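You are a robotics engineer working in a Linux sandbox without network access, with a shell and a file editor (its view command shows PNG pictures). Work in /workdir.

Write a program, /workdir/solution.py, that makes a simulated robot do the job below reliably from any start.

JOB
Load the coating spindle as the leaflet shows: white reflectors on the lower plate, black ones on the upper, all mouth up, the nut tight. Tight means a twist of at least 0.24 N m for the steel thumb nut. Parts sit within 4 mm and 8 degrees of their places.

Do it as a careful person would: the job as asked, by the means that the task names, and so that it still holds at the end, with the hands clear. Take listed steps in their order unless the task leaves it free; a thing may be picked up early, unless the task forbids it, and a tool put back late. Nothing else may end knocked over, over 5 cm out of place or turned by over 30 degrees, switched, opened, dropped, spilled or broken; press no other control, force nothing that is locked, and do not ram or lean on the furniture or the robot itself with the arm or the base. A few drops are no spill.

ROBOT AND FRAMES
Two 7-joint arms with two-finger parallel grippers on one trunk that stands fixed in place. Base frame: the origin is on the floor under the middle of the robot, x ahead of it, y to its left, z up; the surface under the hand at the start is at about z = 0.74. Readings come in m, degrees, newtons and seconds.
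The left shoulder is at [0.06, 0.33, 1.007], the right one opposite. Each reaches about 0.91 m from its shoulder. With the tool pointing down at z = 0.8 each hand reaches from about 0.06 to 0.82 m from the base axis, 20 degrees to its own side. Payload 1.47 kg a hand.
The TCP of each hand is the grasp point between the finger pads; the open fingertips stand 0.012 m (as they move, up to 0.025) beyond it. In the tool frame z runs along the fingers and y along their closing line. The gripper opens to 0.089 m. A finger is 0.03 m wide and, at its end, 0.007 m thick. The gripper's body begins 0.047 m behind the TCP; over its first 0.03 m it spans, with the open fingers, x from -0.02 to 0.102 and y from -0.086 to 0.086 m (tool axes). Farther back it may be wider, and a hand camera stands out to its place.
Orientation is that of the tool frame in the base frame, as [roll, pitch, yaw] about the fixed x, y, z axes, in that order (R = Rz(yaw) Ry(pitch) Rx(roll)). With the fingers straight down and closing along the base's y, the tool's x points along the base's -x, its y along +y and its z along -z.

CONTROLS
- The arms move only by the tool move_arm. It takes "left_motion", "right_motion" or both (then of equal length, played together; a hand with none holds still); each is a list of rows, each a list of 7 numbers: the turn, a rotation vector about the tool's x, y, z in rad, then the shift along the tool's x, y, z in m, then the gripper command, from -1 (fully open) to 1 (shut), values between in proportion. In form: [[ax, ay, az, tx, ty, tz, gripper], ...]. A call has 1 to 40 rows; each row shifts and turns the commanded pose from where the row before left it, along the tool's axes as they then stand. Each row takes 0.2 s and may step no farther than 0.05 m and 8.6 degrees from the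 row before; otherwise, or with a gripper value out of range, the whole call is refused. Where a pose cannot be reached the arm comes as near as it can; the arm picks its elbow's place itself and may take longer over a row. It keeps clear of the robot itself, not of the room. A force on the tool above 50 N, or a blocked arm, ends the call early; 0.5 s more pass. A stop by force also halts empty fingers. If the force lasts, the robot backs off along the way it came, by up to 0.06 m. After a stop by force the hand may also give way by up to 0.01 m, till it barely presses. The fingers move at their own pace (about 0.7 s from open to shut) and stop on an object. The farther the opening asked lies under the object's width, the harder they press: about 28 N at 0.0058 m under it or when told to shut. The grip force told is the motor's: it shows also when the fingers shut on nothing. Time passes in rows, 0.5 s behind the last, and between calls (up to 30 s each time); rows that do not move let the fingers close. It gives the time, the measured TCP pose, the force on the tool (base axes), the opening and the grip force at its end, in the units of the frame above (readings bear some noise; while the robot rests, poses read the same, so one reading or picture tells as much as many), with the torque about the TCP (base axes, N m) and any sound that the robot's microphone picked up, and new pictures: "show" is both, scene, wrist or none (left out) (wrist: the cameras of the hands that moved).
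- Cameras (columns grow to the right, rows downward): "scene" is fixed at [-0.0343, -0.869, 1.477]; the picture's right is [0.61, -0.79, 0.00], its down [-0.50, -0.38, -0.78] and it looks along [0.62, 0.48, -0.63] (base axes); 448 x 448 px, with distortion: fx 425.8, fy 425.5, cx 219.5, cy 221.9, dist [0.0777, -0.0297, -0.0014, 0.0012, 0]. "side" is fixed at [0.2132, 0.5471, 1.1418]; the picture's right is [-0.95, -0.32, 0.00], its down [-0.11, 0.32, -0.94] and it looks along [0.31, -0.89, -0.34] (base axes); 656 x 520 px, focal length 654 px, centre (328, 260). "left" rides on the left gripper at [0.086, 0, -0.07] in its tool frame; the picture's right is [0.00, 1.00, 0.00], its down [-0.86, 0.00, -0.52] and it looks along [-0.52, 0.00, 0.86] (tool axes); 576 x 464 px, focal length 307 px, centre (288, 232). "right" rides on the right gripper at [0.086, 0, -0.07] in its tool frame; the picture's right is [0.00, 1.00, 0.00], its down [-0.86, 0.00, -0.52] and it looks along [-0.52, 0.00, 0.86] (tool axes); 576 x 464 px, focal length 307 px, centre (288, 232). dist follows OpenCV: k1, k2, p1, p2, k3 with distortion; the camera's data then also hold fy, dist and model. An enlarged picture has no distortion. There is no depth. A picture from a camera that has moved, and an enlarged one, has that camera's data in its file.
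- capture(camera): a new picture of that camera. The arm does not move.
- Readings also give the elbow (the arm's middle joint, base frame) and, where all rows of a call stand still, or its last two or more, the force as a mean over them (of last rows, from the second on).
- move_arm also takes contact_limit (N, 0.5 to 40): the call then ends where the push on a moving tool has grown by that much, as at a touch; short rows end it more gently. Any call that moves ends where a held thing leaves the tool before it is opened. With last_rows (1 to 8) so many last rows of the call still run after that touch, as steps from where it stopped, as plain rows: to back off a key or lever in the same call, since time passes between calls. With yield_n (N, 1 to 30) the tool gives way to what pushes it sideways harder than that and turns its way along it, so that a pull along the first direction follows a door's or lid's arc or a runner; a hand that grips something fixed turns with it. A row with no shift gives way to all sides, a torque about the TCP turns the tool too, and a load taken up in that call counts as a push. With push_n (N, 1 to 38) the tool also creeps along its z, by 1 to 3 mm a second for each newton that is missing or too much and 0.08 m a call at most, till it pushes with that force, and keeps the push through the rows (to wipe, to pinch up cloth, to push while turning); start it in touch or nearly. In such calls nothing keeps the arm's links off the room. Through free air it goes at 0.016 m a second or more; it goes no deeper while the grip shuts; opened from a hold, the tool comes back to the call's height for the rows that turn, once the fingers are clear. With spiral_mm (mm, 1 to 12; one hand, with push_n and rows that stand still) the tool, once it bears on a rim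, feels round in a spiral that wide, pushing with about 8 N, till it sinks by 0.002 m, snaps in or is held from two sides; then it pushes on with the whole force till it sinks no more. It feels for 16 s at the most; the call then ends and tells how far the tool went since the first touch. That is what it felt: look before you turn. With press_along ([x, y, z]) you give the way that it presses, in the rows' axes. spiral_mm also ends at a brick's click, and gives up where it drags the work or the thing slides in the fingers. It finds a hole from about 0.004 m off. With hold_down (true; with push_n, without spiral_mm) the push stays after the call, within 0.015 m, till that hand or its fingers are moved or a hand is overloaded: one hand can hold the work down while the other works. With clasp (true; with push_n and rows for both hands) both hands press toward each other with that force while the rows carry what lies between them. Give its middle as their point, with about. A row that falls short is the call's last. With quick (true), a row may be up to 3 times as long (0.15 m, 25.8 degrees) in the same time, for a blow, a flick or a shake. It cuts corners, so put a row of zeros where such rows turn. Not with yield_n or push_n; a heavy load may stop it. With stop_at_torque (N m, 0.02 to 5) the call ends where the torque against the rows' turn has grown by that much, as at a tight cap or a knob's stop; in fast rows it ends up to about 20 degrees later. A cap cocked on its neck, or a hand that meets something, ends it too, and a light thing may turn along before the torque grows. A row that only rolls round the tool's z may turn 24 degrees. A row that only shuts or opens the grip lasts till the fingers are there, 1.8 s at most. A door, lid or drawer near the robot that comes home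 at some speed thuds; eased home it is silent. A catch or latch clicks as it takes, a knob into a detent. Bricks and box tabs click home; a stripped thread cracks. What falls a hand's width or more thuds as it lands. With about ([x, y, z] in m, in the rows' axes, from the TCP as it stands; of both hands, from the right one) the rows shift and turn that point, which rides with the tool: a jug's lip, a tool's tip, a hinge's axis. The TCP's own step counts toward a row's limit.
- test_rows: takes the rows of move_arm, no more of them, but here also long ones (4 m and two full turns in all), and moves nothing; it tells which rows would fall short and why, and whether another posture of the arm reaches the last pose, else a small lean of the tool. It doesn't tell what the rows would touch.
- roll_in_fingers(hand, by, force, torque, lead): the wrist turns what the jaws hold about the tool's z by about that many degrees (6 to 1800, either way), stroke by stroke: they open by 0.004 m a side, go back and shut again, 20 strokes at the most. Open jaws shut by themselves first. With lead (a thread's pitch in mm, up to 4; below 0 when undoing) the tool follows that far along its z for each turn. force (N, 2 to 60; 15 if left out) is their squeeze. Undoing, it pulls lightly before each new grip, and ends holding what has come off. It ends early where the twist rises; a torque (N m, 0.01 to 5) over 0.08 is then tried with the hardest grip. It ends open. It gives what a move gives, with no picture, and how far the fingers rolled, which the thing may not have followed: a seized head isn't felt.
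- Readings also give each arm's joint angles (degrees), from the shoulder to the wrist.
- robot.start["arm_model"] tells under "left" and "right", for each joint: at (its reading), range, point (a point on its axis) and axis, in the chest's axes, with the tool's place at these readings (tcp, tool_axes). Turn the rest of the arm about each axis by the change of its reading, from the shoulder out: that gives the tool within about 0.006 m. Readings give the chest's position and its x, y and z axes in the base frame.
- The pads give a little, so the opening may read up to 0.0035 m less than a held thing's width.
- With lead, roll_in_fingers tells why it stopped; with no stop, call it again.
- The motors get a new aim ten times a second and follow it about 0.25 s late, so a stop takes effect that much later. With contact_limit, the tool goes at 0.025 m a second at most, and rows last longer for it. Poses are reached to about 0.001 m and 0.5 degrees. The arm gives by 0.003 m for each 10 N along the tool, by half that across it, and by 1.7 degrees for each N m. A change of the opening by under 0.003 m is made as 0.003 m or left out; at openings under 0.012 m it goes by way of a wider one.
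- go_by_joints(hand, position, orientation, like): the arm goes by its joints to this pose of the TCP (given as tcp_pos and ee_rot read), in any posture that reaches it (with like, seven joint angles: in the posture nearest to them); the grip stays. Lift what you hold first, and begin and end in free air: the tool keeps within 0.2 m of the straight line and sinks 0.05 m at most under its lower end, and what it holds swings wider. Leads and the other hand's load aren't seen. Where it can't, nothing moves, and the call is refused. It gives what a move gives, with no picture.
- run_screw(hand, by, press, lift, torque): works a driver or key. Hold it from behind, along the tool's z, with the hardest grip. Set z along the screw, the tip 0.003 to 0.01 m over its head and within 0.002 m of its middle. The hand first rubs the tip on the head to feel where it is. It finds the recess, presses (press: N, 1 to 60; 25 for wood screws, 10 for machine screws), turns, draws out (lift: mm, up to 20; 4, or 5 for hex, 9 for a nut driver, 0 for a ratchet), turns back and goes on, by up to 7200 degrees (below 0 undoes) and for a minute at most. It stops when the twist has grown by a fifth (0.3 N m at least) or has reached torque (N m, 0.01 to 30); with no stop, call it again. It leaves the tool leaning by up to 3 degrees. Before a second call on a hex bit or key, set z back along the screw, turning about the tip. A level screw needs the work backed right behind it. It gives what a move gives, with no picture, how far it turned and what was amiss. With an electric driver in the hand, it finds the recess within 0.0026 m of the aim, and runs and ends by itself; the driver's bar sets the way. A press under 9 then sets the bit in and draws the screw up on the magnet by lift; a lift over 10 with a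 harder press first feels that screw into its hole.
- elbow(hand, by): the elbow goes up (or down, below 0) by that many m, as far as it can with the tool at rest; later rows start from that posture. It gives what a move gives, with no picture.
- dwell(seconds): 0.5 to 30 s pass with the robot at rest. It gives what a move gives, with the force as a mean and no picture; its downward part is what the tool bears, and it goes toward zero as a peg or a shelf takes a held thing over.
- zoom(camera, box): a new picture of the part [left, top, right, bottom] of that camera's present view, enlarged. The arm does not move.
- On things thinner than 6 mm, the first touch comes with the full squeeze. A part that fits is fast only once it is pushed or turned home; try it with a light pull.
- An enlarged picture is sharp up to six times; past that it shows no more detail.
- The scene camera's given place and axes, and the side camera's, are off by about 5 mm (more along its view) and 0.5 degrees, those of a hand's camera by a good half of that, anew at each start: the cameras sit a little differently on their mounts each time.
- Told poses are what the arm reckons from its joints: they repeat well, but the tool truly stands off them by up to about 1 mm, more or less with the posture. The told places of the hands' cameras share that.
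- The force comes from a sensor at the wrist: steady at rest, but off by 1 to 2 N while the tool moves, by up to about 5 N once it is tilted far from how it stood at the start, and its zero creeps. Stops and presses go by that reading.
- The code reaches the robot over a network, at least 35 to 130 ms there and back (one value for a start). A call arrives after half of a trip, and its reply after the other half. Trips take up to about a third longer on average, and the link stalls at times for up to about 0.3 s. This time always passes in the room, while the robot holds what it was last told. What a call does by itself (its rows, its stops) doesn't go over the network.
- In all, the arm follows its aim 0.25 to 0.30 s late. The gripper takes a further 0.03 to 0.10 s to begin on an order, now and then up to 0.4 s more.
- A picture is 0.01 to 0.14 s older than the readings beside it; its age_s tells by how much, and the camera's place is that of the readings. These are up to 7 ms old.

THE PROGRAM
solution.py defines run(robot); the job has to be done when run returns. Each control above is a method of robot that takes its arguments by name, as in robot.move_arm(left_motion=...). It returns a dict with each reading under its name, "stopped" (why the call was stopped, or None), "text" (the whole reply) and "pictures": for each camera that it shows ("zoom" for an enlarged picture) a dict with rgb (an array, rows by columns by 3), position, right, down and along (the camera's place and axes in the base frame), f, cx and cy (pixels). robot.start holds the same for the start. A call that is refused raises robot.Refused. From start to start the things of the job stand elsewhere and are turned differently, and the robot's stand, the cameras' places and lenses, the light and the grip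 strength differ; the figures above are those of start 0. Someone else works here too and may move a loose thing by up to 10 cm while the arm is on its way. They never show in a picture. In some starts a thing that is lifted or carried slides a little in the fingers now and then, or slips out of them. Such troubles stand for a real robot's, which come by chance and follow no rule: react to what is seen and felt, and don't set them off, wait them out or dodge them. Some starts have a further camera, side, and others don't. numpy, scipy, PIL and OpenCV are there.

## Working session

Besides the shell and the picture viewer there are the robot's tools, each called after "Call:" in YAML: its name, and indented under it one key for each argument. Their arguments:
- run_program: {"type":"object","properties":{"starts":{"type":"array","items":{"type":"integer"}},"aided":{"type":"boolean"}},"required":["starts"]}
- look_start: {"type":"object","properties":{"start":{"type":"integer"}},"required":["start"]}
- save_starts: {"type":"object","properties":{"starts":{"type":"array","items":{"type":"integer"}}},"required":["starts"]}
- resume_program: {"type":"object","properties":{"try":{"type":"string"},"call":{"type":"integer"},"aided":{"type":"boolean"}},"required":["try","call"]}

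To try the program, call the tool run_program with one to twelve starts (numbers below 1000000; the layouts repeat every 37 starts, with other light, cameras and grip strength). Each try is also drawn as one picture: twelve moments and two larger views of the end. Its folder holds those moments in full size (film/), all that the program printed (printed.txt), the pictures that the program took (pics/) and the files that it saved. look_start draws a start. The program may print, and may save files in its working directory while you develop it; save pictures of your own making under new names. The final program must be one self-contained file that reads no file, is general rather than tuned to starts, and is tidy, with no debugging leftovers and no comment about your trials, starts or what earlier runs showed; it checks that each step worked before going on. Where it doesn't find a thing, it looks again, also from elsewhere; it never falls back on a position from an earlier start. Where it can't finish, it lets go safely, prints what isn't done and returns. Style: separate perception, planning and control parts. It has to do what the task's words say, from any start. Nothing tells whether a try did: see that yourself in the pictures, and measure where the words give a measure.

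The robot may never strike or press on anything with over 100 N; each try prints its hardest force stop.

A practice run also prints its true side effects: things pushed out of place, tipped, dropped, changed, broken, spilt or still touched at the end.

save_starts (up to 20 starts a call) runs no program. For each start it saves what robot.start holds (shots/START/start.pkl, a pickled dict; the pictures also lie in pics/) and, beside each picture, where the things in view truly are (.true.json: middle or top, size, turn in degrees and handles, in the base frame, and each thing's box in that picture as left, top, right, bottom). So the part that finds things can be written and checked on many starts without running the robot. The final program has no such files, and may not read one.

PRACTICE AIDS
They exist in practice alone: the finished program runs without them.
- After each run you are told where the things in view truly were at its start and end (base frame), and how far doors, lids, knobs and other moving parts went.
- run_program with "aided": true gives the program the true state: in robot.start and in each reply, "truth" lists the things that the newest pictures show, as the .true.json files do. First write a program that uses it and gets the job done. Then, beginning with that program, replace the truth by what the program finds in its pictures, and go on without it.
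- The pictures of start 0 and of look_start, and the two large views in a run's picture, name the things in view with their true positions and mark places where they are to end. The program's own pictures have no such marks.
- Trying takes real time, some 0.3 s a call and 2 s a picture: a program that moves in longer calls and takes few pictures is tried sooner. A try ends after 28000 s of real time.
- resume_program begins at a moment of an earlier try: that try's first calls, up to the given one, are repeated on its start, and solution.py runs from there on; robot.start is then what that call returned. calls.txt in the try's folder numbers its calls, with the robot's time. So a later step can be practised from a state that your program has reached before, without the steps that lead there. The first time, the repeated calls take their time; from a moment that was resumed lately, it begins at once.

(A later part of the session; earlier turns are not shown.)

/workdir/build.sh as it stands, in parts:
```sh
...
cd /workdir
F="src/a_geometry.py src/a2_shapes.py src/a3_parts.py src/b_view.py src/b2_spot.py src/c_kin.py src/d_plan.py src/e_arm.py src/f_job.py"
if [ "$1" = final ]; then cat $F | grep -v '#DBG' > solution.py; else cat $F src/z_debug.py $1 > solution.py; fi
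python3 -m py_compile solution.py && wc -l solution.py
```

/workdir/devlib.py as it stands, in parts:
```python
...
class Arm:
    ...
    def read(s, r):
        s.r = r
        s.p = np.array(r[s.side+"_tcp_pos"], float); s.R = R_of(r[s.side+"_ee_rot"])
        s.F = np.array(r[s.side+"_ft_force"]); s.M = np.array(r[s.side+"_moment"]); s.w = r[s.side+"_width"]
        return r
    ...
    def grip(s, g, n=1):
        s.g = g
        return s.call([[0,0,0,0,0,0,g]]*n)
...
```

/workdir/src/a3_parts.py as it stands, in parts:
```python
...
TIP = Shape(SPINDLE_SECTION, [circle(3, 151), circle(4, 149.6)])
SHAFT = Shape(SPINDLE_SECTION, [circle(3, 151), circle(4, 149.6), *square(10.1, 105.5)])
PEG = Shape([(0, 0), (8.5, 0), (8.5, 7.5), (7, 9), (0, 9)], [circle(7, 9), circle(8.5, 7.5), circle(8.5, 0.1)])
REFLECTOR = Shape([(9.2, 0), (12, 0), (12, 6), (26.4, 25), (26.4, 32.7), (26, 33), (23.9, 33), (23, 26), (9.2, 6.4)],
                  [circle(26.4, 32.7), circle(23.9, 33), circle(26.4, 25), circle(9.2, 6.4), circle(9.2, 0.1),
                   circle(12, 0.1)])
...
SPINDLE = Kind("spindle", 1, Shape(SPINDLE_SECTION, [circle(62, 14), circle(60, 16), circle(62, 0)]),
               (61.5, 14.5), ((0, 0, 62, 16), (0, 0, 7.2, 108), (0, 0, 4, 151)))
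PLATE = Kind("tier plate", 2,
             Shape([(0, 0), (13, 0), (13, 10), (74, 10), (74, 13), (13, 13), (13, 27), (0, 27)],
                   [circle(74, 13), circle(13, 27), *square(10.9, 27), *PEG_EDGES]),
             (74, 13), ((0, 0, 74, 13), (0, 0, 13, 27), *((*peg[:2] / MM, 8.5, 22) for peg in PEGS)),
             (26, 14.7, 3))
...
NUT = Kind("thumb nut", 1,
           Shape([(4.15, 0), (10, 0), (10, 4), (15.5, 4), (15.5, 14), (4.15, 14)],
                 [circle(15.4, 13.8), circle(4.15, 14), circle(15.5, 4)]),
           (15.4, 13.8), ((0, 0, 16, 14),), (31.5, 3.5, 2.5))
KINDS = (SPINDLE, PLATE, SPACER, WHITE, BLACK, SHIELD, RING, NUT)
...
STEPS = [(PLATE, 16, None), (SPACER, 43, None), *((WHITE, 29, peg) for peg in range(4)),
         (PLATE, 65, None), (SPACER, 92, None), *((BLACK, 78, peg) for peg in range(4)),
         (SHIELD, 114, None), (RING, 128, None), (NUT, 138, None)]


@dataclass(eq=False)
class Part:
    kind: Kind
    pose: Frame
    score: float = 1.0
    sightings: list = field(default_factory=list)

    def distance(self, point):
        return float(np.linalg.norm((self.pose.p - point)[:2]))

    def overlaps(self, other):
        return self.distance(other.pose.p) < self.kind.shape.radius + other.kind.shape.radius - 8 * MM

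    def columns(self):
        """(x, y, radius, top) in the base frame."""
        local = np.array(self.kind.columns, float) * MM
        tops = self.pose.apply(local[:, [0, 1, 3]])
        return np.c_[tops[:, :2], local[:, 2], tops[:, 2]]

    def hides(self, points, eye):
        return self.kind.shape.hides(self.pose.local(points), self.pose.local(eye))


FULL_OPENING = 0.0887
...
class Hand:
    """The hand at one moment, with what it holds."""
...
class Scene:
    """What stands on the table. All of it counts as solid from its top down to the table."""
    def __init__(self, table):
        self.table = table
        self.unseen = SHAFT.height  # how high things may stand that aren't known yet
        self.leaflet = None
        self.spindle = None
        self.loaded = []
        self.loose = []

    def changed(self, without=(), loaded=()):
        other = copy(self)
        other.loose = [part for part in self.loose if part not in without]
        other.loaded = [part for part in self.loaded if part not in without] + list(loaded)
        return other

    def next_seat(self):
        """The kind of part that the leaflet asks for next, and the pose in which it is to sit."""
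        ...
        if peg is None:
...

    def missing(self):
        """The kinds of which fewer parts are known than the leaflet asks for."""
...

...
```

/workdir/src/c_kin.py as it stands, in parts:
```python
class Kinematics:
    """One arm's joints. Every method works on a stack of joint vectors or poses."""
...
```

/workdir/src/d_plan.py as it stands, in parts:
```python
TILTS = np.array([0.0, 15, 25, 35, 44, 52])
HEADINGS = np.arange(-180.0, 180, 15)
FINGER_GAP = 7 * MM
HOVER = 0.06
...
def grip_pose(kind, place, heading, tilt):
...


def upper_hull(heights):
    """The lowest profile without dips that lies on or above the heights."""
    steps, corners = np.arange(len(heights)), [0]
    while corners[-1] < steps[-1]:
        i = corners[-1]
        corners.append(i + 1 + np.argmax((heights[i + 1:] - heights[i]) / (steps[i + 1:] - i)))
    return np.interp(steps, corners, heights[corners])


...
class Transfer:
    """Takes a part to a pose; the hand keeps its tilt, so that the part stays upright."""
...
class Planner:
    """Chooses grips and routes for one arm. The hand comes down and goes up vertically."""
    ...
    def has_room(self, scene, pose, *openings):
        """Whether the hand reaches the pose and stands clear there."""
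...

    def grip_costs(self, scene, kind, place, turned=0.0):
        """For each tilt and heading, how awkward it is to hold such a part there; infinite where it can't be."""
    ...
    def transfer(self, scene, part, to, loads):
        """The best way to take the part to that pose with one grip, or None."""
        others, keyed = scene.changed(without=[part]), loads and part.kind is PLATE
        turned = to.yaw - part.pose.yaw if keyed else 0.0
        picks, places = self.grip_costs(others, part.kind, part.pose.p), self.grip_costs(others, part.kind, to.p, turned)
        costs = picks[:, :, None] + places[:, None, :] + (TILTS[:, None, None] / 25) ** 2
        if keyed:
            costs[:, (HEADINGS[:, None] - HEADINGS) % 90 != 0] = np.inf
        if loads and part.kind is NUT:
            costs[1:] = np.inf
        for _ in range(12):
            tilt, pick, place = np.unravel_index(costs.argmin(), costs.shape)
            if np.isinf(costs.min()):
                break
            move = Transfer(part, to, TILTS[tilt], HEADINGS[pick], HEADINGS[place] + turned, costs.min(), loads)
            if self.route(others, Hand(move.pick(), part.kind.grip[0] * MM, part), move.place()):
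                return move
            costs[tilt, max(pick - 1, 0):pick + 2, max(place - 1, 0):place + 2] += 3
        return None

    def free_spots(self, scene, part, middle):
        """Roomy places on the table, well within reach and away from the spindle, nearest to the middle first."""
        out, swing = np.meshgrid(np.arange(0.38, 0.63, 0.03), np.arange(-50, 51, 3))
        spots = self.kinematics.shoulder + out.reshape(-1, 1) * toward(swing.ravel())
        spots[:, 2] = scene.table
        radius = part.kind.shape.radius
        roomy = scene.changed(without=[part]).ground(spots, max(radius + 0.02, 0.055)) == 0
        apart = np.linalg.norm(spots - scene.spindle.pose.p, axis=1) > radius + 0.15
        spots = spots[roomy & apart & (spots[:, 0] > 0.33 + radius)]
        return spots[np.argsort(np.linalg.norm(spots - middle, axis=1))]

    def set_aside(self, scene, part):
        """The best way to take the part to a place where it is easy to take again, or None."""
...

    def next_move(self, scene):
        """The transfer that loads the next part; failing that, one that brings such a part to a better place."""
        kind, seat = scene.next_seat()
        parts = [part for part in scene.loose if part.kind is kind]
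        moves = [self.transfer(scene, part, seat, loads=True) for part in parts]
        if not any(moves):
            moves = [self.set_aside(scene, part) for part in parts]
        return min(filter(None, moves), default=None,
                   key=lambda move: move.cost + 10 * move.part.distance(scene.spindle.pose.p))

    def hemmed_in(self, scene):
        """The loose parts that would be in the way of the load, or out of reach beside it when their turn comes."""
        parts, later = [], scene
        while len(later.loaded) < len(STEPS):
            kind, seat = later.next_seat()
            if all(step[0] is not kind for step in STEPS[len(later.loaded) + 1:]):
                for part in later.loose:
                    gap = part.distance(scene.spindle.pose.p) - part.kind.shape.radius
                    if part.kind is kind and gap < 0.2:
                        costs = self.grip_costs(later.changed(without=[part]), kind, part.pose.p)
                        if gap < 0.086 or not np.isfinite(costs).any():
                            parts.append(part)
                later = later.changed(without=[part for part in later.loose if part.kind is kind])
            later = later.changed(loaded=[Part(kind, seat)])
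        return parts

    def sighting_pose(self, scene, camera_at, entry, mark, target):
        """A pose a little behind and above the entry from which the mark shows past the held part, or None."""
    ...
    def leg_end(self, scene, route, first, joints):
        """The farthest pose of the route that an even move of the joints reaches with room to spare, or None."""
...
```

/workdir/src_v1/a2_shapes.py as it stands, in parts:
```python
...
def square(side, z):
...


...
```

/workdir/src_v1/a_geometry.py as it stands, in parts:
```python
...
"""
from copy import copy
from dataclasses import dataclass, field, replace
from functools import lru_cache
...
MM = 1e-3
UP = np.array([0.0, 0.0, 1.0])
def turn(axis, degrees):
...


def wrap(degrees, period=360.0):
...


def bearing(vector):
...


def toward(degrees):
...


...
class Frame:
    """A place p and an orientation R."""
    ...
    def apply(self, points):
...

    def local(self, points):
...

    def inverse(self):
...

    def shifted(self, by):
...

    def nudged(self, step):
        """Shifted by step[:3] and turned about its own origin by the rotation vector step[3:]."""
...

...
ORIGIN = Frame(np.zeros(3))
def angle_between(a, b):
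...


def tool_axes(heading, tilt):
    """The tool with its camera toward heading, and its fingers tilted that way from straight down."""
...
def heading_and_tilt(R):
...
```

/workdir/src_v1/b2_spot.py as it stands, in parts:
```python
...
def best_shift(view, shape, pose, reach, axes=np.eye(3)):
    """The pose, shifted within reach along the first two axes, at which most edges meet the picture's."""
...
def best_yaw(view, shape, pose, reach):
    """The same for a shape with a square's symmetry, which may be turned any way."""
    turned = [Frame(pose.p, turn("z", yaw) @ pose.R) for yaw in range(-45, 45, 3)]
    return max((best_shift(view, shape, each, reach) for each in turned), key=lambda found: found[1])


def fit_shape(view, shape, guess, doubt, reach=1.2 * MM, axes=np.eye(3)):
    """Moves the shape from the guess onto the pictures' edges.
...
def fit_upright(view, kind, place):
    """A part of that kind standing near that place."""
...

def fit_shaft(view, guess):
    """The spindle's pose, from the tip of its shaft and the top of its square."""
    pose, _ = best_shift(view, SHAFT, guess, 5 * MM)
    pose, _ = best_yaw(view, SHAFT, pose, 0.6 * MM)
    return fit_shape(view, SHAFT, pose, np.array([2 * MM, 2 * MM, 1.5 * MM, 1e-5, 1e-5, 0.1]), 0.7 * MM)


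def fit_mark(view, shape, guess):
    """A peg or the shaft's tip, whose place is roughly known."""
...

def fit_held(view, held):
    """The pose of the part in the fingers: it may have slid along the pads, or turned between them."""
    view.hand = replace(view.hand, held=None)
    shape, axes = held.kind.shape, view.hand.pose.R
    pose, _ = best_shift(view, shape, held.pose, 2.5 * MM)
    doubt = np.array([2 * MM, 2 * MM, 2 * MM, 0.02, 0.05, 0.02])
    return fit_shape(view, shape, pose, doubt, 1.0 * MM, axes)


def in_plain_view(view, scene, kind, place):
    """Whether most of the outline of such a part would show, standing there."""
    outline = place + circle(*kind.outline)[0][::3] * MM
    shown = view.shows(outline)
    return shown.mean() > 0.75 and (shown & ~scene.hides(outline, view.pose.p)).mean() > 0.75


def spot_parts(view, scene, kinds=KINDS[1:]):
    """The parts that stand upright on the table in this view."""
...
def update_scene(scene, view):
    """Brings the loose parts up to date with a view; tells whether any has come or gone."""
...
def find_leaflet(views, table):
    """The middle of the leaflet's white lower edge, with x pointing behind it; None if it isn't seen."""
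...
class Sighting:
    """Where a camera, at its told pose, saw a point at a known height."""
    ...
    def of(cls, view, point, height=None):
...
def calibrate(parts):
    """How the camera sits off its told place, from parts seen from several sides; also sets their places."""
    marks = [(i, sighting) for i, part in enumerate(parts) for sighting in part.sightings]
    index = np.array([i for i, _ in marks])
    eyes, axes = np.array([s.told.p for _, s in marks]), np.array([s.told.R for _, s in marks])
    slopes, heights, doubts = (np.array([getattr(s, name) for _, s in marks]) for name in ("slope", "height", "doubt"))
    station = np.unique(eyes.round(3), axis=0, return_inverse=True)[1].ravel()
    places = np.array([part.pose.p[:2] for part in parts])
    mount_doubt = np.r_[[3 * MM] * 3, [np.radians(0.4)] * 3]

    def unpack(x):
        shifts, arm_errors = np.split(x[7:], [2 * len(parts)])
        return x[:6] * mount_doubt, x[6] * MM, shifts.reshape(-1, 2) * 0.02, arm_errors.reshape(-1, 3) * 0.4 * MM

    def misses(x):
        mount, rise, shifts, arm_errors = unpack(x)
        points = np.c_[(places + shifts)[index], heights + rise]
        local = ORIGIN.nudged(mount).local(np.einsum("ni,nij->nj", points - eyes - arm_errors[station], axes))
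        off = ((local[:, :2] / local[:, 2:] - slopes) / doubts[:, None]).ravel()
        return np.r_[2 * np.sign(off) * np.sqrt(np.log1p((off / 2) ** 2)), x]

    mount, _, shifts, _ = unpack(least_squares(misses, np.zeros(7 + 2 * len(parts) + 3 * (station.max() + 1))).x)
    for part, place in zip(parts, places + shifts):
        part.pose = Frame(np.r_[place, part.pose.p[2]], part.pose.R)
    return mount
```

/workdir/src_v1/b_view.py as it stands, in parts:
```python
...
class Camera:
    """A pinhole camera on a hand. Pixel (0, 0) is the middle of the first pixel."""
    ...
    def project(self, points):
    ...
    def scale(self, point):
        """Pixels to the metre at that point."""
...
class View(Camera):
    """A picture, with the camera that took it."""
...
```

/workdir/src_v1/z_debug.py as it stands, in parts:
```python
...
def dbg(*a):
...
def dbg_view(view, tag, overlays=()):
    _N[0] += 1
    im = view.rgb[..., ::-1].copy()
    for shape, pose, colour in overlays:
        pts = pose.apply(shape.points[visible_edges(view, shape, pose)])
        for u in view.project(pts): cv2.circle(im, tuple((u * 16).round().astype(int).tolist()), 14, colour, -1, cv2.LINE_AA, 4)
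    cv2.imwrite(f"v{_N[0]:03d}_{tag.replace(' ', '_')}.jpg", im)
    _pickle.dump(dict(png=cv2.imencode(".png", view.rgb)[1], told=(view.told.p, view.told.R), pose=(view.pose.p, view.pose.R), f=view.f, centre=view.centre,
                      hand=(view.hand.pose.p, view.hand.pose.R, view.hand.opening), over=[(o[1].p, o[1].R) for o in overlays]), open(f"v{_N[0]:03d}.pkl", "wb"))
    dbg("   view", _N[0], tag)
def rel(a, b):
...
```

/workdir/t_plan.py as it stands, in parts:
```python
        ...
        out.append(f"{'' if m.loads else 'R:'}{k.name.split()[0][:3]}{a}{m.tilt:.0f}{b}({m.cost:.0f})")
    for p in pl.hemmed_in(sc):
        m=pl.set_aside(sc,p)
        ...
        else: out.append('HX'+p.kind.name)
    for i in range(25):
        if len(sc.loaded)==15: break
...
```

```bash
cd /workdir && cat > src/e_arm.py <<'EOF'


# ========================================================================================= control

class Trouble(Exception):
    """A step didn't go as planned; the job looks again and goes on from what it finds."""


class Arm:
    """One arm with its gripper and its camera."""

    def __init__(self, robot, side):
        self.robot, self.side = robot, side
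        self.kinematics = Kinematics(robot.start, side)
        self.planner = Planner(self.kinematics)
        self.mount_error = np.zeros(6)
        self.order = -1.0
        self.kind = self.in_hand = None
        self.note(robot.start)
        self.aim = self.pose
        self.lens = View(robot.start["pictures"][side], self.hand(), self.mount_error)
        self.mount = self.pose.inverse() @ self.lens.told

    def note(self, reply):
        def reading(name):
            return np.array(reply[f"{self.side}_{name}"], float)

        self.pose = Frame(reading("tcp_pos"), Rotation.from_euler("xyz", reading("ee_rot"), degrees=True).as_matrix())
        self.opening, self.moment = float(reading("width")), reading("moment")
        self.joints = np.radians(reading("joint angles"))
        dbg_reply(self, reply) #DBG

    def call(self, control, **arguments):
        try:
            reply = getattr(self.robot, control)(**arguments)
        except self.robot.Refused as refusal:
            raise Trouble(f"{control} was refused: {refusal}") from None
        self.note(reply)
        return reply

    def hand(self, pose=None):
        pose = pose or self.pose
        return Hand(pose, self.opening, Part(self.kind, pose @ self.in_hand) if self.kind else None)

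    def camera(self, pose=None):
        """The camera as it stands with the tool at that pose."""
        place = (pose or self.pose) @ self.mount @ ORIGIN.nudged(self.mount_error)
        return Camera(place, self.lens.f, self.lens.centre, self.lens.size, self.hand(pose))

    def look(self):
        picture = self.call("capture", camera=self.side)["pictures"][self.side]
        return View(picture, self.hand(), self.mount_error)

    def zoom(self, point, radius):
        """An enlarged picture of what lies within the radius of that point."""
        camera = self.camera()
        share = max(2 * radius * camera.scale(point) / camera.size[1], 1 / 6)
        if share > 0.8:
            return self.look()
        half = np.ceil(share * camera.size / 2)
        middle = np.clip(camera.project(point).round(), half, camera.size - half)
        box = np.r_[middle - half, middle + half].astype(int).tolist()
        picture = self.call("zoom", camera=self.side, box=box)["pictures"]["zoom"]
        return View(picture, self.hand(), self.mount_error)

    def run_rows(self, rows, **options):
        """Plays rows of six numbers with the present grip; tells why they were stopped, if they were."""
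        motion = [[*map(float, row), self.order] for row in rows]
        return self.call("move_arm", **{f"{self.side}_motion": motion}, **options)["stopped"]

    def play(self, goal, step, **options):
        """Leads the commanded pose straight to the goal; tells why the move was stopped, if it was."""
        start, stopped = self.aim, None
        count = int(max(np.linalg.norm(goal.p - start.p) / step, angle_between(goal, start) / 8)) + 1
        turning, shift = Rotation.from_matrix(start.R.T @ goal.R).as_rotvec() / count, start.local(goal.p) / count
        rows = [np.r_[turning, Rotation.from_rotvec(-i * turning).apply(shift)] for i in range(count)]
        while rows and not stopped:
            stopped, rows = self.run_rows(rows[:40], **options), rows[40:]
        self.aim = goal
        if stopped and "contact_limit" in options:
            way = goal.p - start.p
            self.aim = Frame(start.p + way * ((self.pose.p - start.p) @ way) / (way @ way + 1e-12), goal.R)
        elif stopped:
            self.aim = self.pose
        self.check_hold()
        return stopped

    def holds(self, kind):
        return -4.5 * MM < self.opening - kind.grip[0] * MM < 2 * MM

    def check_hold(self):
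        if self.kind and not self.holds(self.kind):
            kind, self.kind = self.kind, None
            raise Trouble(f"the {kind.name} has left the fingers")

    def move(self, goal, step=0.025):
        stopped = self.play(goal, step)
        if stopped or np.linalg.norm(self.pose.p - goal.p) > 4 * MM:
            dbg("   SHORT", rel(self.pose, goal), stopped) #DBG
            self.aim = self.pose
            raise Trouble(f"the arm was stopped: {stopped}" if stopped else "the arm falls short of its aim")

    def settle(self, goal):
        """Moves to the pose and works off the play of the joints."""
        self.move(goal, step=0.02)
        for _ in range(4):
            miss = goal.p - self.pose.p
            dbg("   settle", rel(self.pose, goal)) #DBG
            if np.hypot(*miss[:2]) < 0.5 * MM:
                return
            self.move(self.aim.shifted(0.6 * miss * [1, 1, 0]))

    def rise(self, by):
        self.move(self.aim.shifted(by * UP))

    def descend(self, height, beyond=0.0):
        """Goes down slowly to that height and a little beyond, till something is in the way; tells if it got there."""
        before = np.inf
        while self.pose.p[2] < before - MM:
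            before = self.pose.p[2]
            goal = Frame(np.r_[self.aim.p[:2], height - beyond], self.aim.R)
            touched = self.play(goal, 0.005, contact_limit=6)
            dbg("   descend", bool(touched), (self.pose.p - goal.p - beyond * UP) * 1000, _LAST["ft_force"]) #DBG
            if self.pose.p[2] < height + 1.5 * MM:
                return True
        return False

    def feel_for_hole(self):
        """Bears down lightly and feels round in a spiral till the held part sinks."""
        self.run_rows(np.zeros((5, 6)), push_n=8, spiral_mm=4, press_along=(-UP @ self.aim.R).tolist())
        self.aim = self.pose
        self.check_hold()

    def go_by_joints(self, pose, posture):
        angles = Rotation.from_matrix(pose.R).as_euler("xyz", degrees=True)
        stopped = self.call("go_by_joints", hand=self.side, position=pose.p.tolist(), orientation=angles.tolist(),
                            like=np.degrees(posture).tolist())["stopped"]
        self.aim = self.pose if stopped else pose
        self.check_hold()
        if stopped:
            raise Trouble(f"the arm was stopped: {stopped}")

    def follow(self, scene, route):
        """Rises to the route and covers it by joint moves, which keep the elbow up; tells if it got to its end."""
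        if route.p[0, 2] > self.pose.p[2] + 3 * MM:
            self.rise(route.p[0, 2] - self.aim.p[2])
        at = 0
        while at < len(route.p) - 1:
            at = self.planner.leg_end(scene, route, at, self.joints)
            if at is None:
                return False
            self.go_by_joints(route.pose(at), route.q[at])
            dbg("      leg", at, np.degrees(self.joints).round(), np.degrees(self.joints - route.q[at]).round()) #DBG
        return True

    def travel(self, scene, goal):
        """Goes up, over all that stands in the way, and down to the goal."""
        for _ in range(3):
            route = self.planner.route(scene, self.hand(), goal, -self.kinematics.sense * np.degrees(self.joints[6]))
            if route is None:
                break
            dbg("   travel", len(route.p), "top", route.top * 1000, "to", goal.p * 1000, np.array(heading_and_tilt(goal.R))) #DBG
            if self.follow(scene, route):
                if self.aim.p[2] > goal.p[2] + MM:
                    self.move(goal)
                return
            self.rise(0.03)
        raise Trouble("no free way was found")

    def open_to(self, opening):
        self.kind, self.order = None, float(np.clip(1 - 2 * opening / FULL_OPENING, -1, 1))
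        self.run_rows(np.zeros((1, 6)))

    def open_for(self, kind):
        """Opens the fingers so that they stand just clear of such a part."""
        self.open_to(kind.grip[0] * MM + 2 * FINGER_GAP)

    def grasp(self, part):
        """Shuts the fingers on the part, and checks that they have it."""
        self.open_to(part.kind.grip[0] * MM - 7 * MM)
        dbg("   grasp", part.kind.name, "w", self.opening * 1000, _LAST["grip_force"], _LAST["ft_force"]) #DBG
        if not self.holds(part.kind):
            self.open_for(part.kind)
            raise Trouble(f"the fingers missed the {part.kind.name}")
        self.kind, self.in_hand = part.kind, self.pose.inverse() @ part.pose

    def roll(self, by, twist):
        """Turns the nut between the fingers down its thread, and ends open; tells whether it came to a stop."""
        stopped = self.call("roll_in_fingers", hand=self.side, by=by, torque=twist, lead=THREAD_PITCH)["stopped"]
        self.kind, self.aim, self.order = None, self.pose, 1 - 2 * self.opening / FULL_OPENING
        return bool(stopped)

    def twist(self, enough):
        """Turns the hand clockwise in small steps till the twist on what it holds is enough; gives the most it felt."""
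        most = 0.0
        for _ in range(20):
            self.move(Frame(self.aim.p, turn("z", -1.5) @ self.aim.R))
            most = max(most, self.moment[2])
            dbg("   twist", self.moment) #DBG
            if most >= enough:
                break
        return most
EOF
cat > src/f_job.py <<'EOF'


TABLE_HEIGHT = 0.74
THREAD_PITCH = 1.25
TIGHT = 0.24
# Where the camera is held to look the table over (x, y, heading), and where when that isn't enough.
SURVEY = [(0.47, -0.62, -130), (0.72, -0.62, -25), (0.74, -0.33, 0), (0.70, -0.04, 25), (0.47, -0.04, 110),
          (0.50, -0.33, 80)]
SECOND_LOOK = [(0.58, -0.48, -60), (0.58, -0.2, 0), (0.36, -0.33, -100), (0.45, -0.85, -60), (0.66, -0.78, -40),
               (0.80, -0.48, -10), (0.80, -0.18, 10), (0.62, 0.16, 40), (0.40, 0.20, 70)]


class Job:
    """Loads the spindle one transfer at a time, each planned from what was last seen."""

    def __init__(self, robot):
        self.arm, self.idle_arm = Arm(robot, "right"), Arm(robot, "left")
        self.scene = Scene(TABLE_HEIGHT)
        self.known_parts = len(STEPS)
        self.tight = False

    def overhead(self, x, y, heading, height=0.35):
        """The tool's pose from which the camera looks straight down on a place of the table."""
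        R = tool_axes(heading, 30)
        return Frame(np.array([x, y, self.scene.table + height]) - R @ self.arm.mount.p, R)

    def views_from(self, stands):
        """A view from each of the stands that the arm gets to."""
        for stand in stands:
            with suppress(Trouble):
                self.arm.travel(self.scene, self.overhead(*stand))
                view = self.arm.look()
                dbg_view(view, "survey") #DBG
                yield view

    def park_idle_arm(self):
        self.idle_arm.rise(0.05)
        self.idle_arm.move(Frame(np.array([0.35, 0.5, 1.15]), self.idle_arm.pose.R), step=0.045)

    def survey(self):
        """Finds the leaflet, the spindle and the loose parts."""
        scene, views = self.scene, []
        for stands in (SURVEY, SECOND_LOOK):
            views += self.views_from(stands)
            scene.leaflet = find_leaflet(views, scene.table)
            spindles = [part for view in views for part in spot_parts(view, scene, [SPINDLE])]
            if scene.leaflet and spindles:
                break
        if not spindles:
            raise Trouble("the spindle wasn't found")
        scene.spindle, scene.unseen = max(spindles, key=lambda part: part.score), REFLECTOR.height
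        for view in views:
            update_scene(scene, view)
        dbg("survey", [sum(p.kind is k for p in scene.loose) for k in KINDS], "leaflet", scene.leaflet and scene.leaflet.p * 1000, [round(p.score, 2) for p in spindles]) #DBG
        self.measure_spindle()

    def measure_spindle(self):
        """Sights the shaft from all sides: this gives its place and its turn, and the camera's true mount."""
        arm, scene = self.arm, self.scene
        spindle, yaws = scene.spindle, []
        radial = bearing(spindle.pose.p - arm.kinematics.shoulder)
        for swing, tilt in ((100, 0), (10, 0), (-80, 0), (-20, 35), (55, 15), (-120, 15), (30, 30)):
            arm.mount_error = calibrate([spindle] + scene.loose)
            dbg("   mount", arm.mount_error[:3] * 1000, np.degrees(arm.mount_error[3:]), "spindle", spindle.pose.p * 1000) #DBG
            if len(yaws) == 4:
                spindle.pose = Frame(spindle.pose.p, turn("z", yaws[0] + np.median(wrap(np.array(yaws) - yaws[0], 90))))
                return
            tip = spindle.pose.p + SHAFT.height * UP
            arm.travel(scene, Frame(tip + 0.045 * UP - 0.02 * toward(radial + swing), tool_axes(radial + swing, tilt)))
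            view = arm.look()
            dbg_view(view, "round") #DBG
            update_scene(scene, view)
            view = arm.zoom(tip - 0.02 * UP, 0.035)
            fit = fit_shaft(view, spindle.pose, (4 if yaws else 10) * MM)
            dbg_view(view, "shaft", [(SHAFT, fit.pose, (0, 0, 255))]) #DBG
            dbg("shaft", rel(fit.pose, spindle.pose), fit.score, "yaw", fit.pose.yaw) #DBG
            if fit.score > 0.4:
                spindle.sightings.append(Sighting.of(view, fit.pose.p + SHAFT.height * UP, tip[2]))
                yaws.append(fit.pose.yaw)
        raise Trouble("the spindle's shaft can't be made out")

    def search(self):
        """Looks for the parts that are missing: on the seat that is next, then all over the table."""
        scene = self.scene
        dbg("SEARCH", [kind.name for kind in scene.missing()]) #DBG
        self.arm.open_to(FULL_OPENING)
        stands = sorted(SURVEY, key=lambda stand: np.linalg.norm(stand[:2] - self.arm.pose.p[:2]))
        for view in self.views_from(stands + SECOND_LOOK):
            update_scene(scene, view)
            if scene.next_seat()[0] in scene.missing():
                self.confirm_seat(view)
            if not scene.missing():
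                break
        self.known_parts = len(scene.loose + scene.loaded)

    def confirm_seat(self, view):
        """Counts the next part as loaded if the view shows it on its seat."""
        kind, seat = self.scene.next_seat()
        fit = fit_upright(view, kind, seat.p)
        dbg_view(view, "seated " + kind.name, [(kind.shape, fit.pose, (0, 0, 255))]) #DBG
        dbg("   seated", rel(fit.pose, seat)[:3], fit.pose.yaw, fit.score, fit.seen) #DBG
        seated = fit.score > 0.33 and fit.seen > 40 and np.linalg.norm(fit.pose.p - seat.p) < 3 * MM
        if seated:
            self.scene.loaded.append(Part(kind, fit.pose))
        return seated

    def pick(self, move):
        """Takes the part, after a last look at it from close by."""
        arm, scene, part = self.arm, self.scene, move.part
        kind, width = part.kind, part.kind.grip[0] * MM
        dbg("PICK", kind.name, part.pose.p * 1000, "tilt", move.tilt, move.pick_heading, move.place_heading, "loads", move.loads) #DBG
        arm.open_for(kind)
        part.tried.append(move.pick_heading)
        arm.travel(scene, move.pick().shifted(HOVER * UP))
        view = arm.look()
        fit = fit_upright(view, kind, part.pose.p)
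        dbg_view(view, "pick " + kind.name, [(kind.shape, fit.pose, (0, 0, 255))]) #DBG
        dbg("   seen", rel(fit.pose, part.pose), fit.score) #DBG
        if fit.score < 0.33:
            scene.loose.remove(part)
        update_scene(scene, view)
        if part not in scene.loose:
            raise Trouble(f"the {kind.name} isn't where it was")
        part.pose = fit.pose
        if not arm.planner.has_room(scene.changed(without=[part]), move.pick(), width, width + 2 * FINGER_GAP):
            raise Trouble(f"the hand has no room at the {kind.name}")
        above = move.pick().shifted((scene.unseen + 4 * MM - kind.grip[1] * MM) * UP)
        (arm.settle if kind is NUT else arm.move)(above)
        if not arm.descend(move.pick().p[2]):
            raise Trouble(f"the fingers met something on their way down to the {kind.name}")
        arm.grasp(part)
        scene.loose.remove(part)

    def measure_hold(self):
        """Measures how the part sits in the fingers, which it may have slid in."""
        arm, kind = self.arm, self.arm.kind

        def close_fit(pose):
            view = arm.zoom(pose.apply(0.7 * kind.shape.height * UP), 1.25 * kind.shape.radius + 2 * MM)
            fit = fit_held(view, kind, pose)
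            dbg_view(view, "held " + kind.name, [(kind.shape, fit.pose, (0, 0, 255))]) #DBG
            dbg("   held", rel(arm.pose.inverse() @ fit.pose, arm.in_hand), "world", rel(fit.pose, arm.hand().held.pose), fit.score, fit.seen) #DBG
            return fit

        expected = arm.hand().held.pose
        fit = close_fit(expected)
        if fit.score < 0.5 or np.linalg.norm(fit.pose.p - expected.p) > 3 * MM:
            fit = max(fit, close_fit(find_held(arm.look(), kind, expected)), key=lambda each: each.score)
        if fit.score < 0.36:
            raise Trouble(f"the {kind.name} can't be made out in the fingers")
        arm.in_hand = arm.pose.inverse() @ fit.pose

    def line_up(self, move):
        """Brings the held part to just over its peg or the shaft; gives the tool's pose with the part seated."""
        arm, scene, kind, seat = self.arm, self.scene, move.part.kind, move.to
        mark, target = (PEG, seat) if kind.shape is REFLECTOR else (TIP, scene.spindle.pose)
        depth = target.p[2] + mark.height - seat.p[2]
        entry = holding_pose(kind, arm.in_hand, seat, move.place()).shifted(depth * UP)
        stand = arm.planner.sighting_pose(scene, arm.camera, entry, mark, target)
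        dbg("   stand", rel(stand, entry)[:3] if stand else None) #DBG
        arm.travel(scene, stand or entry.shifted(0.02 * UP))
        self.measure_hold()
        if stand:
            view = arm.zoom(target.p + mark.height * UP, 0.014)
            fit = fit_mark(view, mark, target)
            dbg_view(view, "mark", [(mark, fit.pose, (0, 0, 255))]) #DBG
            dbg("   mark", rel(fit.pose, target), fit.score, fit.seen) #DBG
            if fit.score > 0.45 and fit.seen > 24:
                seat = seat.shifted((fit.pose.p - target.p) * [1, 1, 0])
        goal = holding_pose(kind, arm.in_hand, seat, arm.pose)
        off_centre = kind is NUT and (np.hypot(*arm.in_hand.p[:2]) > 2 * MM or arm.in_hand.lean < 178)
        if off_centre or not arm.planner.has_room(scene, goal, kind.grip[0] * MM, kind.grip[0] * MM + 2 * FINGER_GAP):
            raise Trouble(f"the {kind.name} sits askew in the fingers")
        over = goal.shifted((depth + 3 * MM) * UP)
        arm.move(Frame(np.r_[over.p[:2], max(arm.pose.p[2], over.p[2] + 8 * MM)], over.R), step=0.02)
        arm.settle(over)
        return goal

    def load(self, move):
        """Slides the held part onto its seat, lets go, and checks that it sits there."""
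        arm, kind = self.arm, move.part.kind
        for attempt in range(3):
            height = self.line_up(move).p[2] + (THREAD_START if kind is NUT else 0)
            if arm.descend(height, beyond=2 * MM):
                break
            if attempt:
                arm.feel_for_hole()
                if arm.descend(height, beyond=2 * MM):
                    break
        else:
            raise Trouble(f"the {kind.name} doesn't go down to its seat")
        if kind is NUT:
            self.scene.loaded.append(Part(NUT, move.to.shifted(THREAD_START * UP)))
            arm.roll(720, 1.5 * TIGHT)
            return
        arm.open_for(kind)
        arm.rise(HOVER)
        if not self.confirm_seat(arm.look()):
            raise Trouble(f"the {kind.name} isn't seen on its seat")

    def put_down(self, move):
        """Stands the held part on the table."""
        arm, scene, kind = self.arm, self.scene, move.part.kind
        arm.travel(scene, holding_pose(kind, arm.in_hand, move.to, move.place()).shifted(HOVER * UP))
        with suppress(Trouble):
            self.measure_hold()
        goal = holding_pose(kind, arm.in_hand, move.to, move.place(), keyed=False)
        arm.move(goal.shifted((scene.unseen + 4 * MM) * UP))
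        if not arm.descend(goal.p[2] + 2 * MM, beyond=5 * MM):
            scene.blocked.append(move.to.p)
            raise Trouble(f"something is in the way of putting the {kind.name} down")
        arm.open_for(kind)
        scene.loose.append(Part(kind, Frame(move.to.p, turn("z", (goal @ arm.in_hand).yaw))))

    def free_hand(self):
        """Puts down what the hand still holds after a setback."""
        move = self.arm.planner.way_out(self.scene, self.arm.hand())
        if move is None:
            raise Trouble(f"there is no place to put the {self.arm.kind.name} down")
        self.put_down(move)

    def tighten(self):
        """Runs the nut farther down its thread; once it is seated, measures the twist that it holds."""
        arm, scene = self.arm, self.scene
        nut, seat = scene.loaded[-1], scene.changed(without=scene.loaded[-1:]).next_seat()[1]
        if nut.distance(arm.pose.p) > 5 * MM:
            arm.open_for(NUT)
            heading = bearing(seat.p - arm.kinematics.shoulder)
            arm.travel(scene, grip_pose(NUT, nut.pose.p, heading, 0).shifted(0.02 * UP))
        view = arm.zoom(nut.pose.p + NUT.shape.height * UP, 0.028)
        fit = fit_on_thread(view, seat)
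        dbg_view(view, "nut", [(NUT.shape, fit.pose, (0, 0, 255))]) #DBG
        dbg("   nut", rel(fit.pose, seat)[:3], fit.score) #DBG
        if fit.score < 0.33:
            scene.loaded.remove(nut)
            raise Trouble("the nut isn't on the thread")
        gap = max(fit.pose.p[2] - seat.p[2], 0)
        nut.pose = seat.shifted(gap * UP)
        arm.settle(grip_pose(NUT, nut.pose.p, heading_and_tilt(arm.pose.R)[0], 0))
        if arm.roll(1800, 1.5 * TIGHT) and gap < 4.5 * MM:
            self.check_nut(nut, seat)

    def check_nut(self, nut, seat):
        arm = self.arm
        view = arm.zoom(seat.p + NUT.shape.height * UP, 0.028)
        fit = fit_on_thread(view, seat)
        dbg_view(view, "nut", [(NUT.shape, fit.pose, (0, 0, 255))]) #DBG
        dbg("   nut", rel(fit.pose, seat)[:3], fit.score) #DBG
        if fit.pose.p[2] - seat.p[2] > 1.5 * MM:
            raise Trouble("the nut has stopped short of its seat")
        nut.pose = seat
        arm.settle(grip_pose(NUT, seat.p, heading_and_tilt(arm.pose.R)[0], 0))
        arm.grasp(nut)
        try:
            twist = arm.twist(1.3 * TIGHT)
        finally:
            arm.open_for(NUT)
        self.tight = twist > 1.1 * TIGHT
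        print(f"The nut withstands a twist of {twist:.2f} N m.")

    def step(self):
        """Does the one thing that is to be done next."""
        scene = self.scene
        if not self.surveyed:
            self.survey()
            self.surveyed = True
        elif self.arm.kind:
            self.free_hand()
        elif len(scene.loaded) == len(STEPS):
            self.tighten()
        elif scene.missing() and len(scene.loose + scene.loaded) < self.known_parts:
            self.search()
        else:
            move = self.arm.planner.next_move(scene)
            if move is None:
                self.known_parts = len(STEPS)
                for view in self.views_from(SURVEY * (not scene.missing())):
                    update_scene(scene, view)
                raise Trouble(f"no {scene.next_seat()[0].name} stands where it can be taken")
            self.pick(move)
            (self.load if move.loads else self.put_down)(move)

    def withdraw(self):
        """Leaves the hand empty and clear of the work."""
        arm = self.arm
        if arm.kind:
            with suppress(Trouble):
                self.free_hand()
        if arm.kind:
            with suppress(Trouble):
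                arm.descend(self.scene.table)
            arm.open_to(arm.opening + 2 * FINGER_GAP)
        with suppress(Trouble):
            arm.rise(HOVER)
        with suppress(Trouble):
            arm.travel(self.scene, Frame(np.array([0.42, -0.45, self.scene.table + 0.3]), tool_axes(0, 0)))

    def run(self):
        """Works on till the nut is tight, or till many steps in a row have brought the load no farther."""
        self.surveyed = False
        with suppress(Trouble):
            self.park_idle_arm()
        loaded = idle_steps = 0
        while not self.tight and idle_steps < 14:
            try:
                self.step()
            except Trouble as trouble:
                print(f"Setback: {trouble}.")
                dbg("TROUBLE", trouble) #DBG
            idle_steps = 0 if len(self.scene.loaded) > loaded else idle_steps + 1
            loaded = max(loaded, len(self.scene.loaded))
        self.withdraw()
        if self.tight:
            print("The spindle is loaded and the nut is tight.")
        else:
            left = [f"load a {kind.name}" for kind, _, _ in STEPS[len(self.scene.loaded):]]
            print("Not done:", ", ".join(left + ["tighten the nut"]))


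def run(robot):
    Job(robot).run()
EOF
python3 - <<'EOF'
import re
def sub(path, old, new):
    s=open(path).read(); assert old in s, (path, old); open(path,'w').write(s.replace(old,new))
sub('src/a_geometry.py','from copy import copy\n','from contextlib import suppress\nfrom copy import copy\n')
sub('src/a3_parts.py','''    sightings: list = field(default_factory=list)
''','''    sightings: list = field(default_factory=list)
    tried: list = field(default_factory=list)  # the headings from which the hand has come for it
''')
sub('src/a3_parts.py','''(NUT, 138, None)]
''','''(NUT, 138, None)]
THREAD_START = 8.5 * MM  # how high over its seat the nut stands when it meets the thread
''')
sub('src/a3_parts.py','''        self.loose = []
''','''        self.loose = []
        self.blocked = []  # places of the table where a part couldn't be put down
''')
sub('src/b2_spot.py','''Frame(pose.p, turn("z", yaw) @ pose.R) for''','''Frame(pose.p, pose.R @ turn("z", yaw)) for''')
sub('src/b2_spot.py','''def fit_shaft(view, guess):
    """The spindle's pose, from the tip of its shaft and the top of its square."""
    pose, _ = best_shift(view, SHAFT, guess, 5 * MM)
''','''def fit_shaft(view, guess, reach):
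    """The spindle's pose, from the tip of its shaft and the top of its square."""
    corners = [guess.shifted(reach / 2 * np.array([x, y, 0])) for x in (-1, 1) for y in (-1, 1)]
    pose, _ = max((best_shift(view, SHAFT, corner, reach / 2) for corner in corners), key=lambda found: found[1])
''')
s=open('src/b2_spot.py').read()
old=s[s.index('def fit_held('):s.index('def in_plain_view(')]
new='''def fit_held(view, kind, guess):
    """The pose of the part in the fingers, which is roughly known."""
    view.hand = replace(view.hand, held=None)
    pose, _ = best_shift(view, kind.shape, guess, 2.5 * MM)
    doubt = np.array([2 * MM, 2 * MM, 2 * MM, 0.02, 0.05, 0.02])
    return fit_shape(view, kind.shape, pose, doubt, 1.0 * MM, view.hand.pose.R)


def find_held(view, kind, guess):
    """The rough pose of a part that may have slid far along the pads, or swung between them."""
    view.hand = replace(view.hand, held=None)
    axes, pinch = view.hand.pose.R, Frame(np.array([0, 0, kind.shape.height - 5 * MM]))
    swung = [(guess @ pinch).nudged(np.r_[0, 0, 0, np.radians(angle) * axes[:, 1]]) @ pinch.inverse()
             for angle in range(-24, 25, 4)]
    pose, _ = max((best_shift(view, kind.shape, each, 12 * MM, axes[:, ::2]) for each in swung), key=lambda found: found[1])
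    return best_yaw(view, kind.shape, pose, 1.5 * MM)[0] if kind is PLATE else pose


def fit_on_thread(view, seat):
    """The nut, somewhere between the shaft's tip and its seat."""
    along_shaft = np.c_[UP, 0.1 * view.pose.R[:, 0]]
    pose, _ = best_shift(view, NUT.shape, seat.shifted(4 * MM * UP), 6 * MM, along_shaft)
    return fit_shape(view, NUT.shape, pose, np.array([0.3 * MM, 0.3 * MM, 3 * MM, 1e-5, 1e-5, 1e-5]), 0.8 * MM)


'''
open('src/b2_spot.py','w').write(s.replace(old,new))
sub('src/b2_spot.py','''    marks = [(i, sighting) for i, part in enumerate(parts) for sighting in part.sightings]
''','''    marks = [(i, sighting) for i, part in enumerate(parts) for sighting in part.sightings]
    if not marks:
        return np.zeros(6)
''')
sub('src/d_plan.py','''def upper_hull(''','''def holding_pose(kind, in_hand, to, like, keyed=True):
    """The tool's pose, turned as little as may be from a like one, that stands the held part upright at a pose."""
    yaw = (like @ in_hand).yaw
    if keyed and kind is PLATE:
        yaw -= wrap(yaw - to.yaw, 90)
    return Frame(to.p, turn("z", yaw)) @ in_hand.inverse()


def upper_hull(''')
sub('src/d_plan.py','''        costs = picks[:, :, None] + places''','''        for heading in part.tried:
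            picks[:, np.abs(wrap(HEADINGS - heading)) < 25] += 2
        costs = picks[:, :, None] + places''')
sub('src/d_plan.py','''        apart = np.linalg.norm(spots - scene.spindle.pose.p, axis=1) > radius + 0.15
        spots = spots[roomy & apart & (spots[:, 0] > 0.33 + radius)]
''','''        for place in [scene.spindle.pose.p] + scene.blocked:
            roomy &= np.linalg.norm(spots - place, axis=1) > radius + 0.15
        spots = spots[roomy & (spots[:, 0] > 0.33 + radius)]
''')
s=open('src/d_plan.py').read()
old=s[s.index('    def next_move('):s.index('    def hemmed_in(')]
new='''    def way_out(self, scene, hand):
        """A way to put down the part that the hand holds, or None."""
        part, heading = hand.held, heading_and_tilt(hand.pose.R)[0]
        in_hand = hand.pose.inverse() @ part.pose
        tilt = heading_and_tilt(holding_pose(part.kind, in_hand, ORIGIN, hand.pose).R)[1]
        for spot in self.free_spots(scene, part, part.pose.p)[:40:2]:
            costs = self.grip_costs(scene, part.kind, spot)[np.abs(TILTS - tilt).argmin()]
            move = Transfer(part, Frame(spot), tilt, heading, HEADINGS[costs.argmin()], costs.min(), loads=False)
            if np.isfinite(move.cost) and self.route(scene, hand, move.place()):
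                return move
        return None

    def next_move(self, scene):
        """The transfer that makes room, or loads the next part, or else brings such a part to a better place."""
        kind, seat = scene.next_seat()
        parts = [part for part in scene.loose if part.kind is kind]
        for moves in ((self.set_aside(scene, part) for part in self.hemmed_in(scene)),
                      (self.transfer(scene, part, seat, loads=True) for part in parts),
                      (self.set_aside(scene, part) for part in parts)):
            if moves := [move for move in moves if move]:
                return min(moves, key=lambda move: move.cost + 10 * move.part.distance(scene.spindle.pose.p))
        return None

'''
open('src/d_plan.py','w').write(s.replace(old,new))
s=open('src/z_debug.py').read()
s+='''_LAST = {}; _TRUTH = {}
def dbg_reply(arm, reply):
    _NOW[:] = reply["t"], _NOW[1] + (reply is not arm.robot.start)
    for name in ("ft_force", "grip_force"): _LAST[name] = reply[f"{arm.side}_{name}"]
    extra = [l for l in reply.get("text", "").split("\\n") if l and not l.startswith(("left_", "right_", "t:", "chest", "right joints", "left joints", "stops so far", "taken"))]
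    if extra and reply is not arm.robot.start: dbg("   TEXT", [e[:200] for e in extra])
    truth = reply.get("truth")
    _LAST["truth"] = truth
    for t in truth or []:
        c = np.array(t["centre"]); known = _TRUTH.setdefault(t["name"], [])
        if not any(np.abs(c - k).max() < 0.0025 for k in known):
            known.append(c)
            if _NOW[0] > 50 or t["tilt"]: dbg("   TRUTH", t["name"], c * 1000, "yaw", t["yaw"], "tilt", t["tilt"], "from tcp", arm.pose.local(c) * 1000)
'''
s=s.replace("over=[(o[1].p, o[1].R) for o in overlays])","over=[(o[1].p, o[1].R) for o in overlays], truth=_LAST.get('truth'))")
open('src/z_debug.py','w').write(s)
EOF
./build.sh && python3 - <<'EOF'
s=open('/workdir/t_plan.py').read()
a=s.index("    for p in pl.hemmed_in(sc):"); b=s.index("    for i in range(25):")
open('/workdir/t_plan.py','w').write(s[:a]+s[b:])
EOF
python3 t_plan.py 1 22 14
```

```text
1618 solution.py
1 10s R:bla15(1) tie35(9) bra35(9) whi0(2) whi0(2) whi0(2) whi44(12) tie15(6) bra0(6) bla0(2) bla0(2) bla0(2) bla0(2) shi0(6) lot15(7) R:thu15(1) thu0(6)
22 7s R:thu0(0) tie35(9) bra35(9) whi0(2) whi0(2) whi0(2) whi44(7) tie15(6) bra15(7) bla0(2) bla0(2) bla0(2) bla0(2) shi0(6) lot0(6) thu0(6)
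14 8s R:bla15(1) tie35(9) bra35(9) whi0(2) whi0(2) whi0(2) whi25(3) tie15(6) bra0(6) bla0(2) bla0(2) bla15(3) bla0(2) shi0(6) lot0(6) R:thu35(3) thu0(6)
[ 0 31 41 22  5  1]
```

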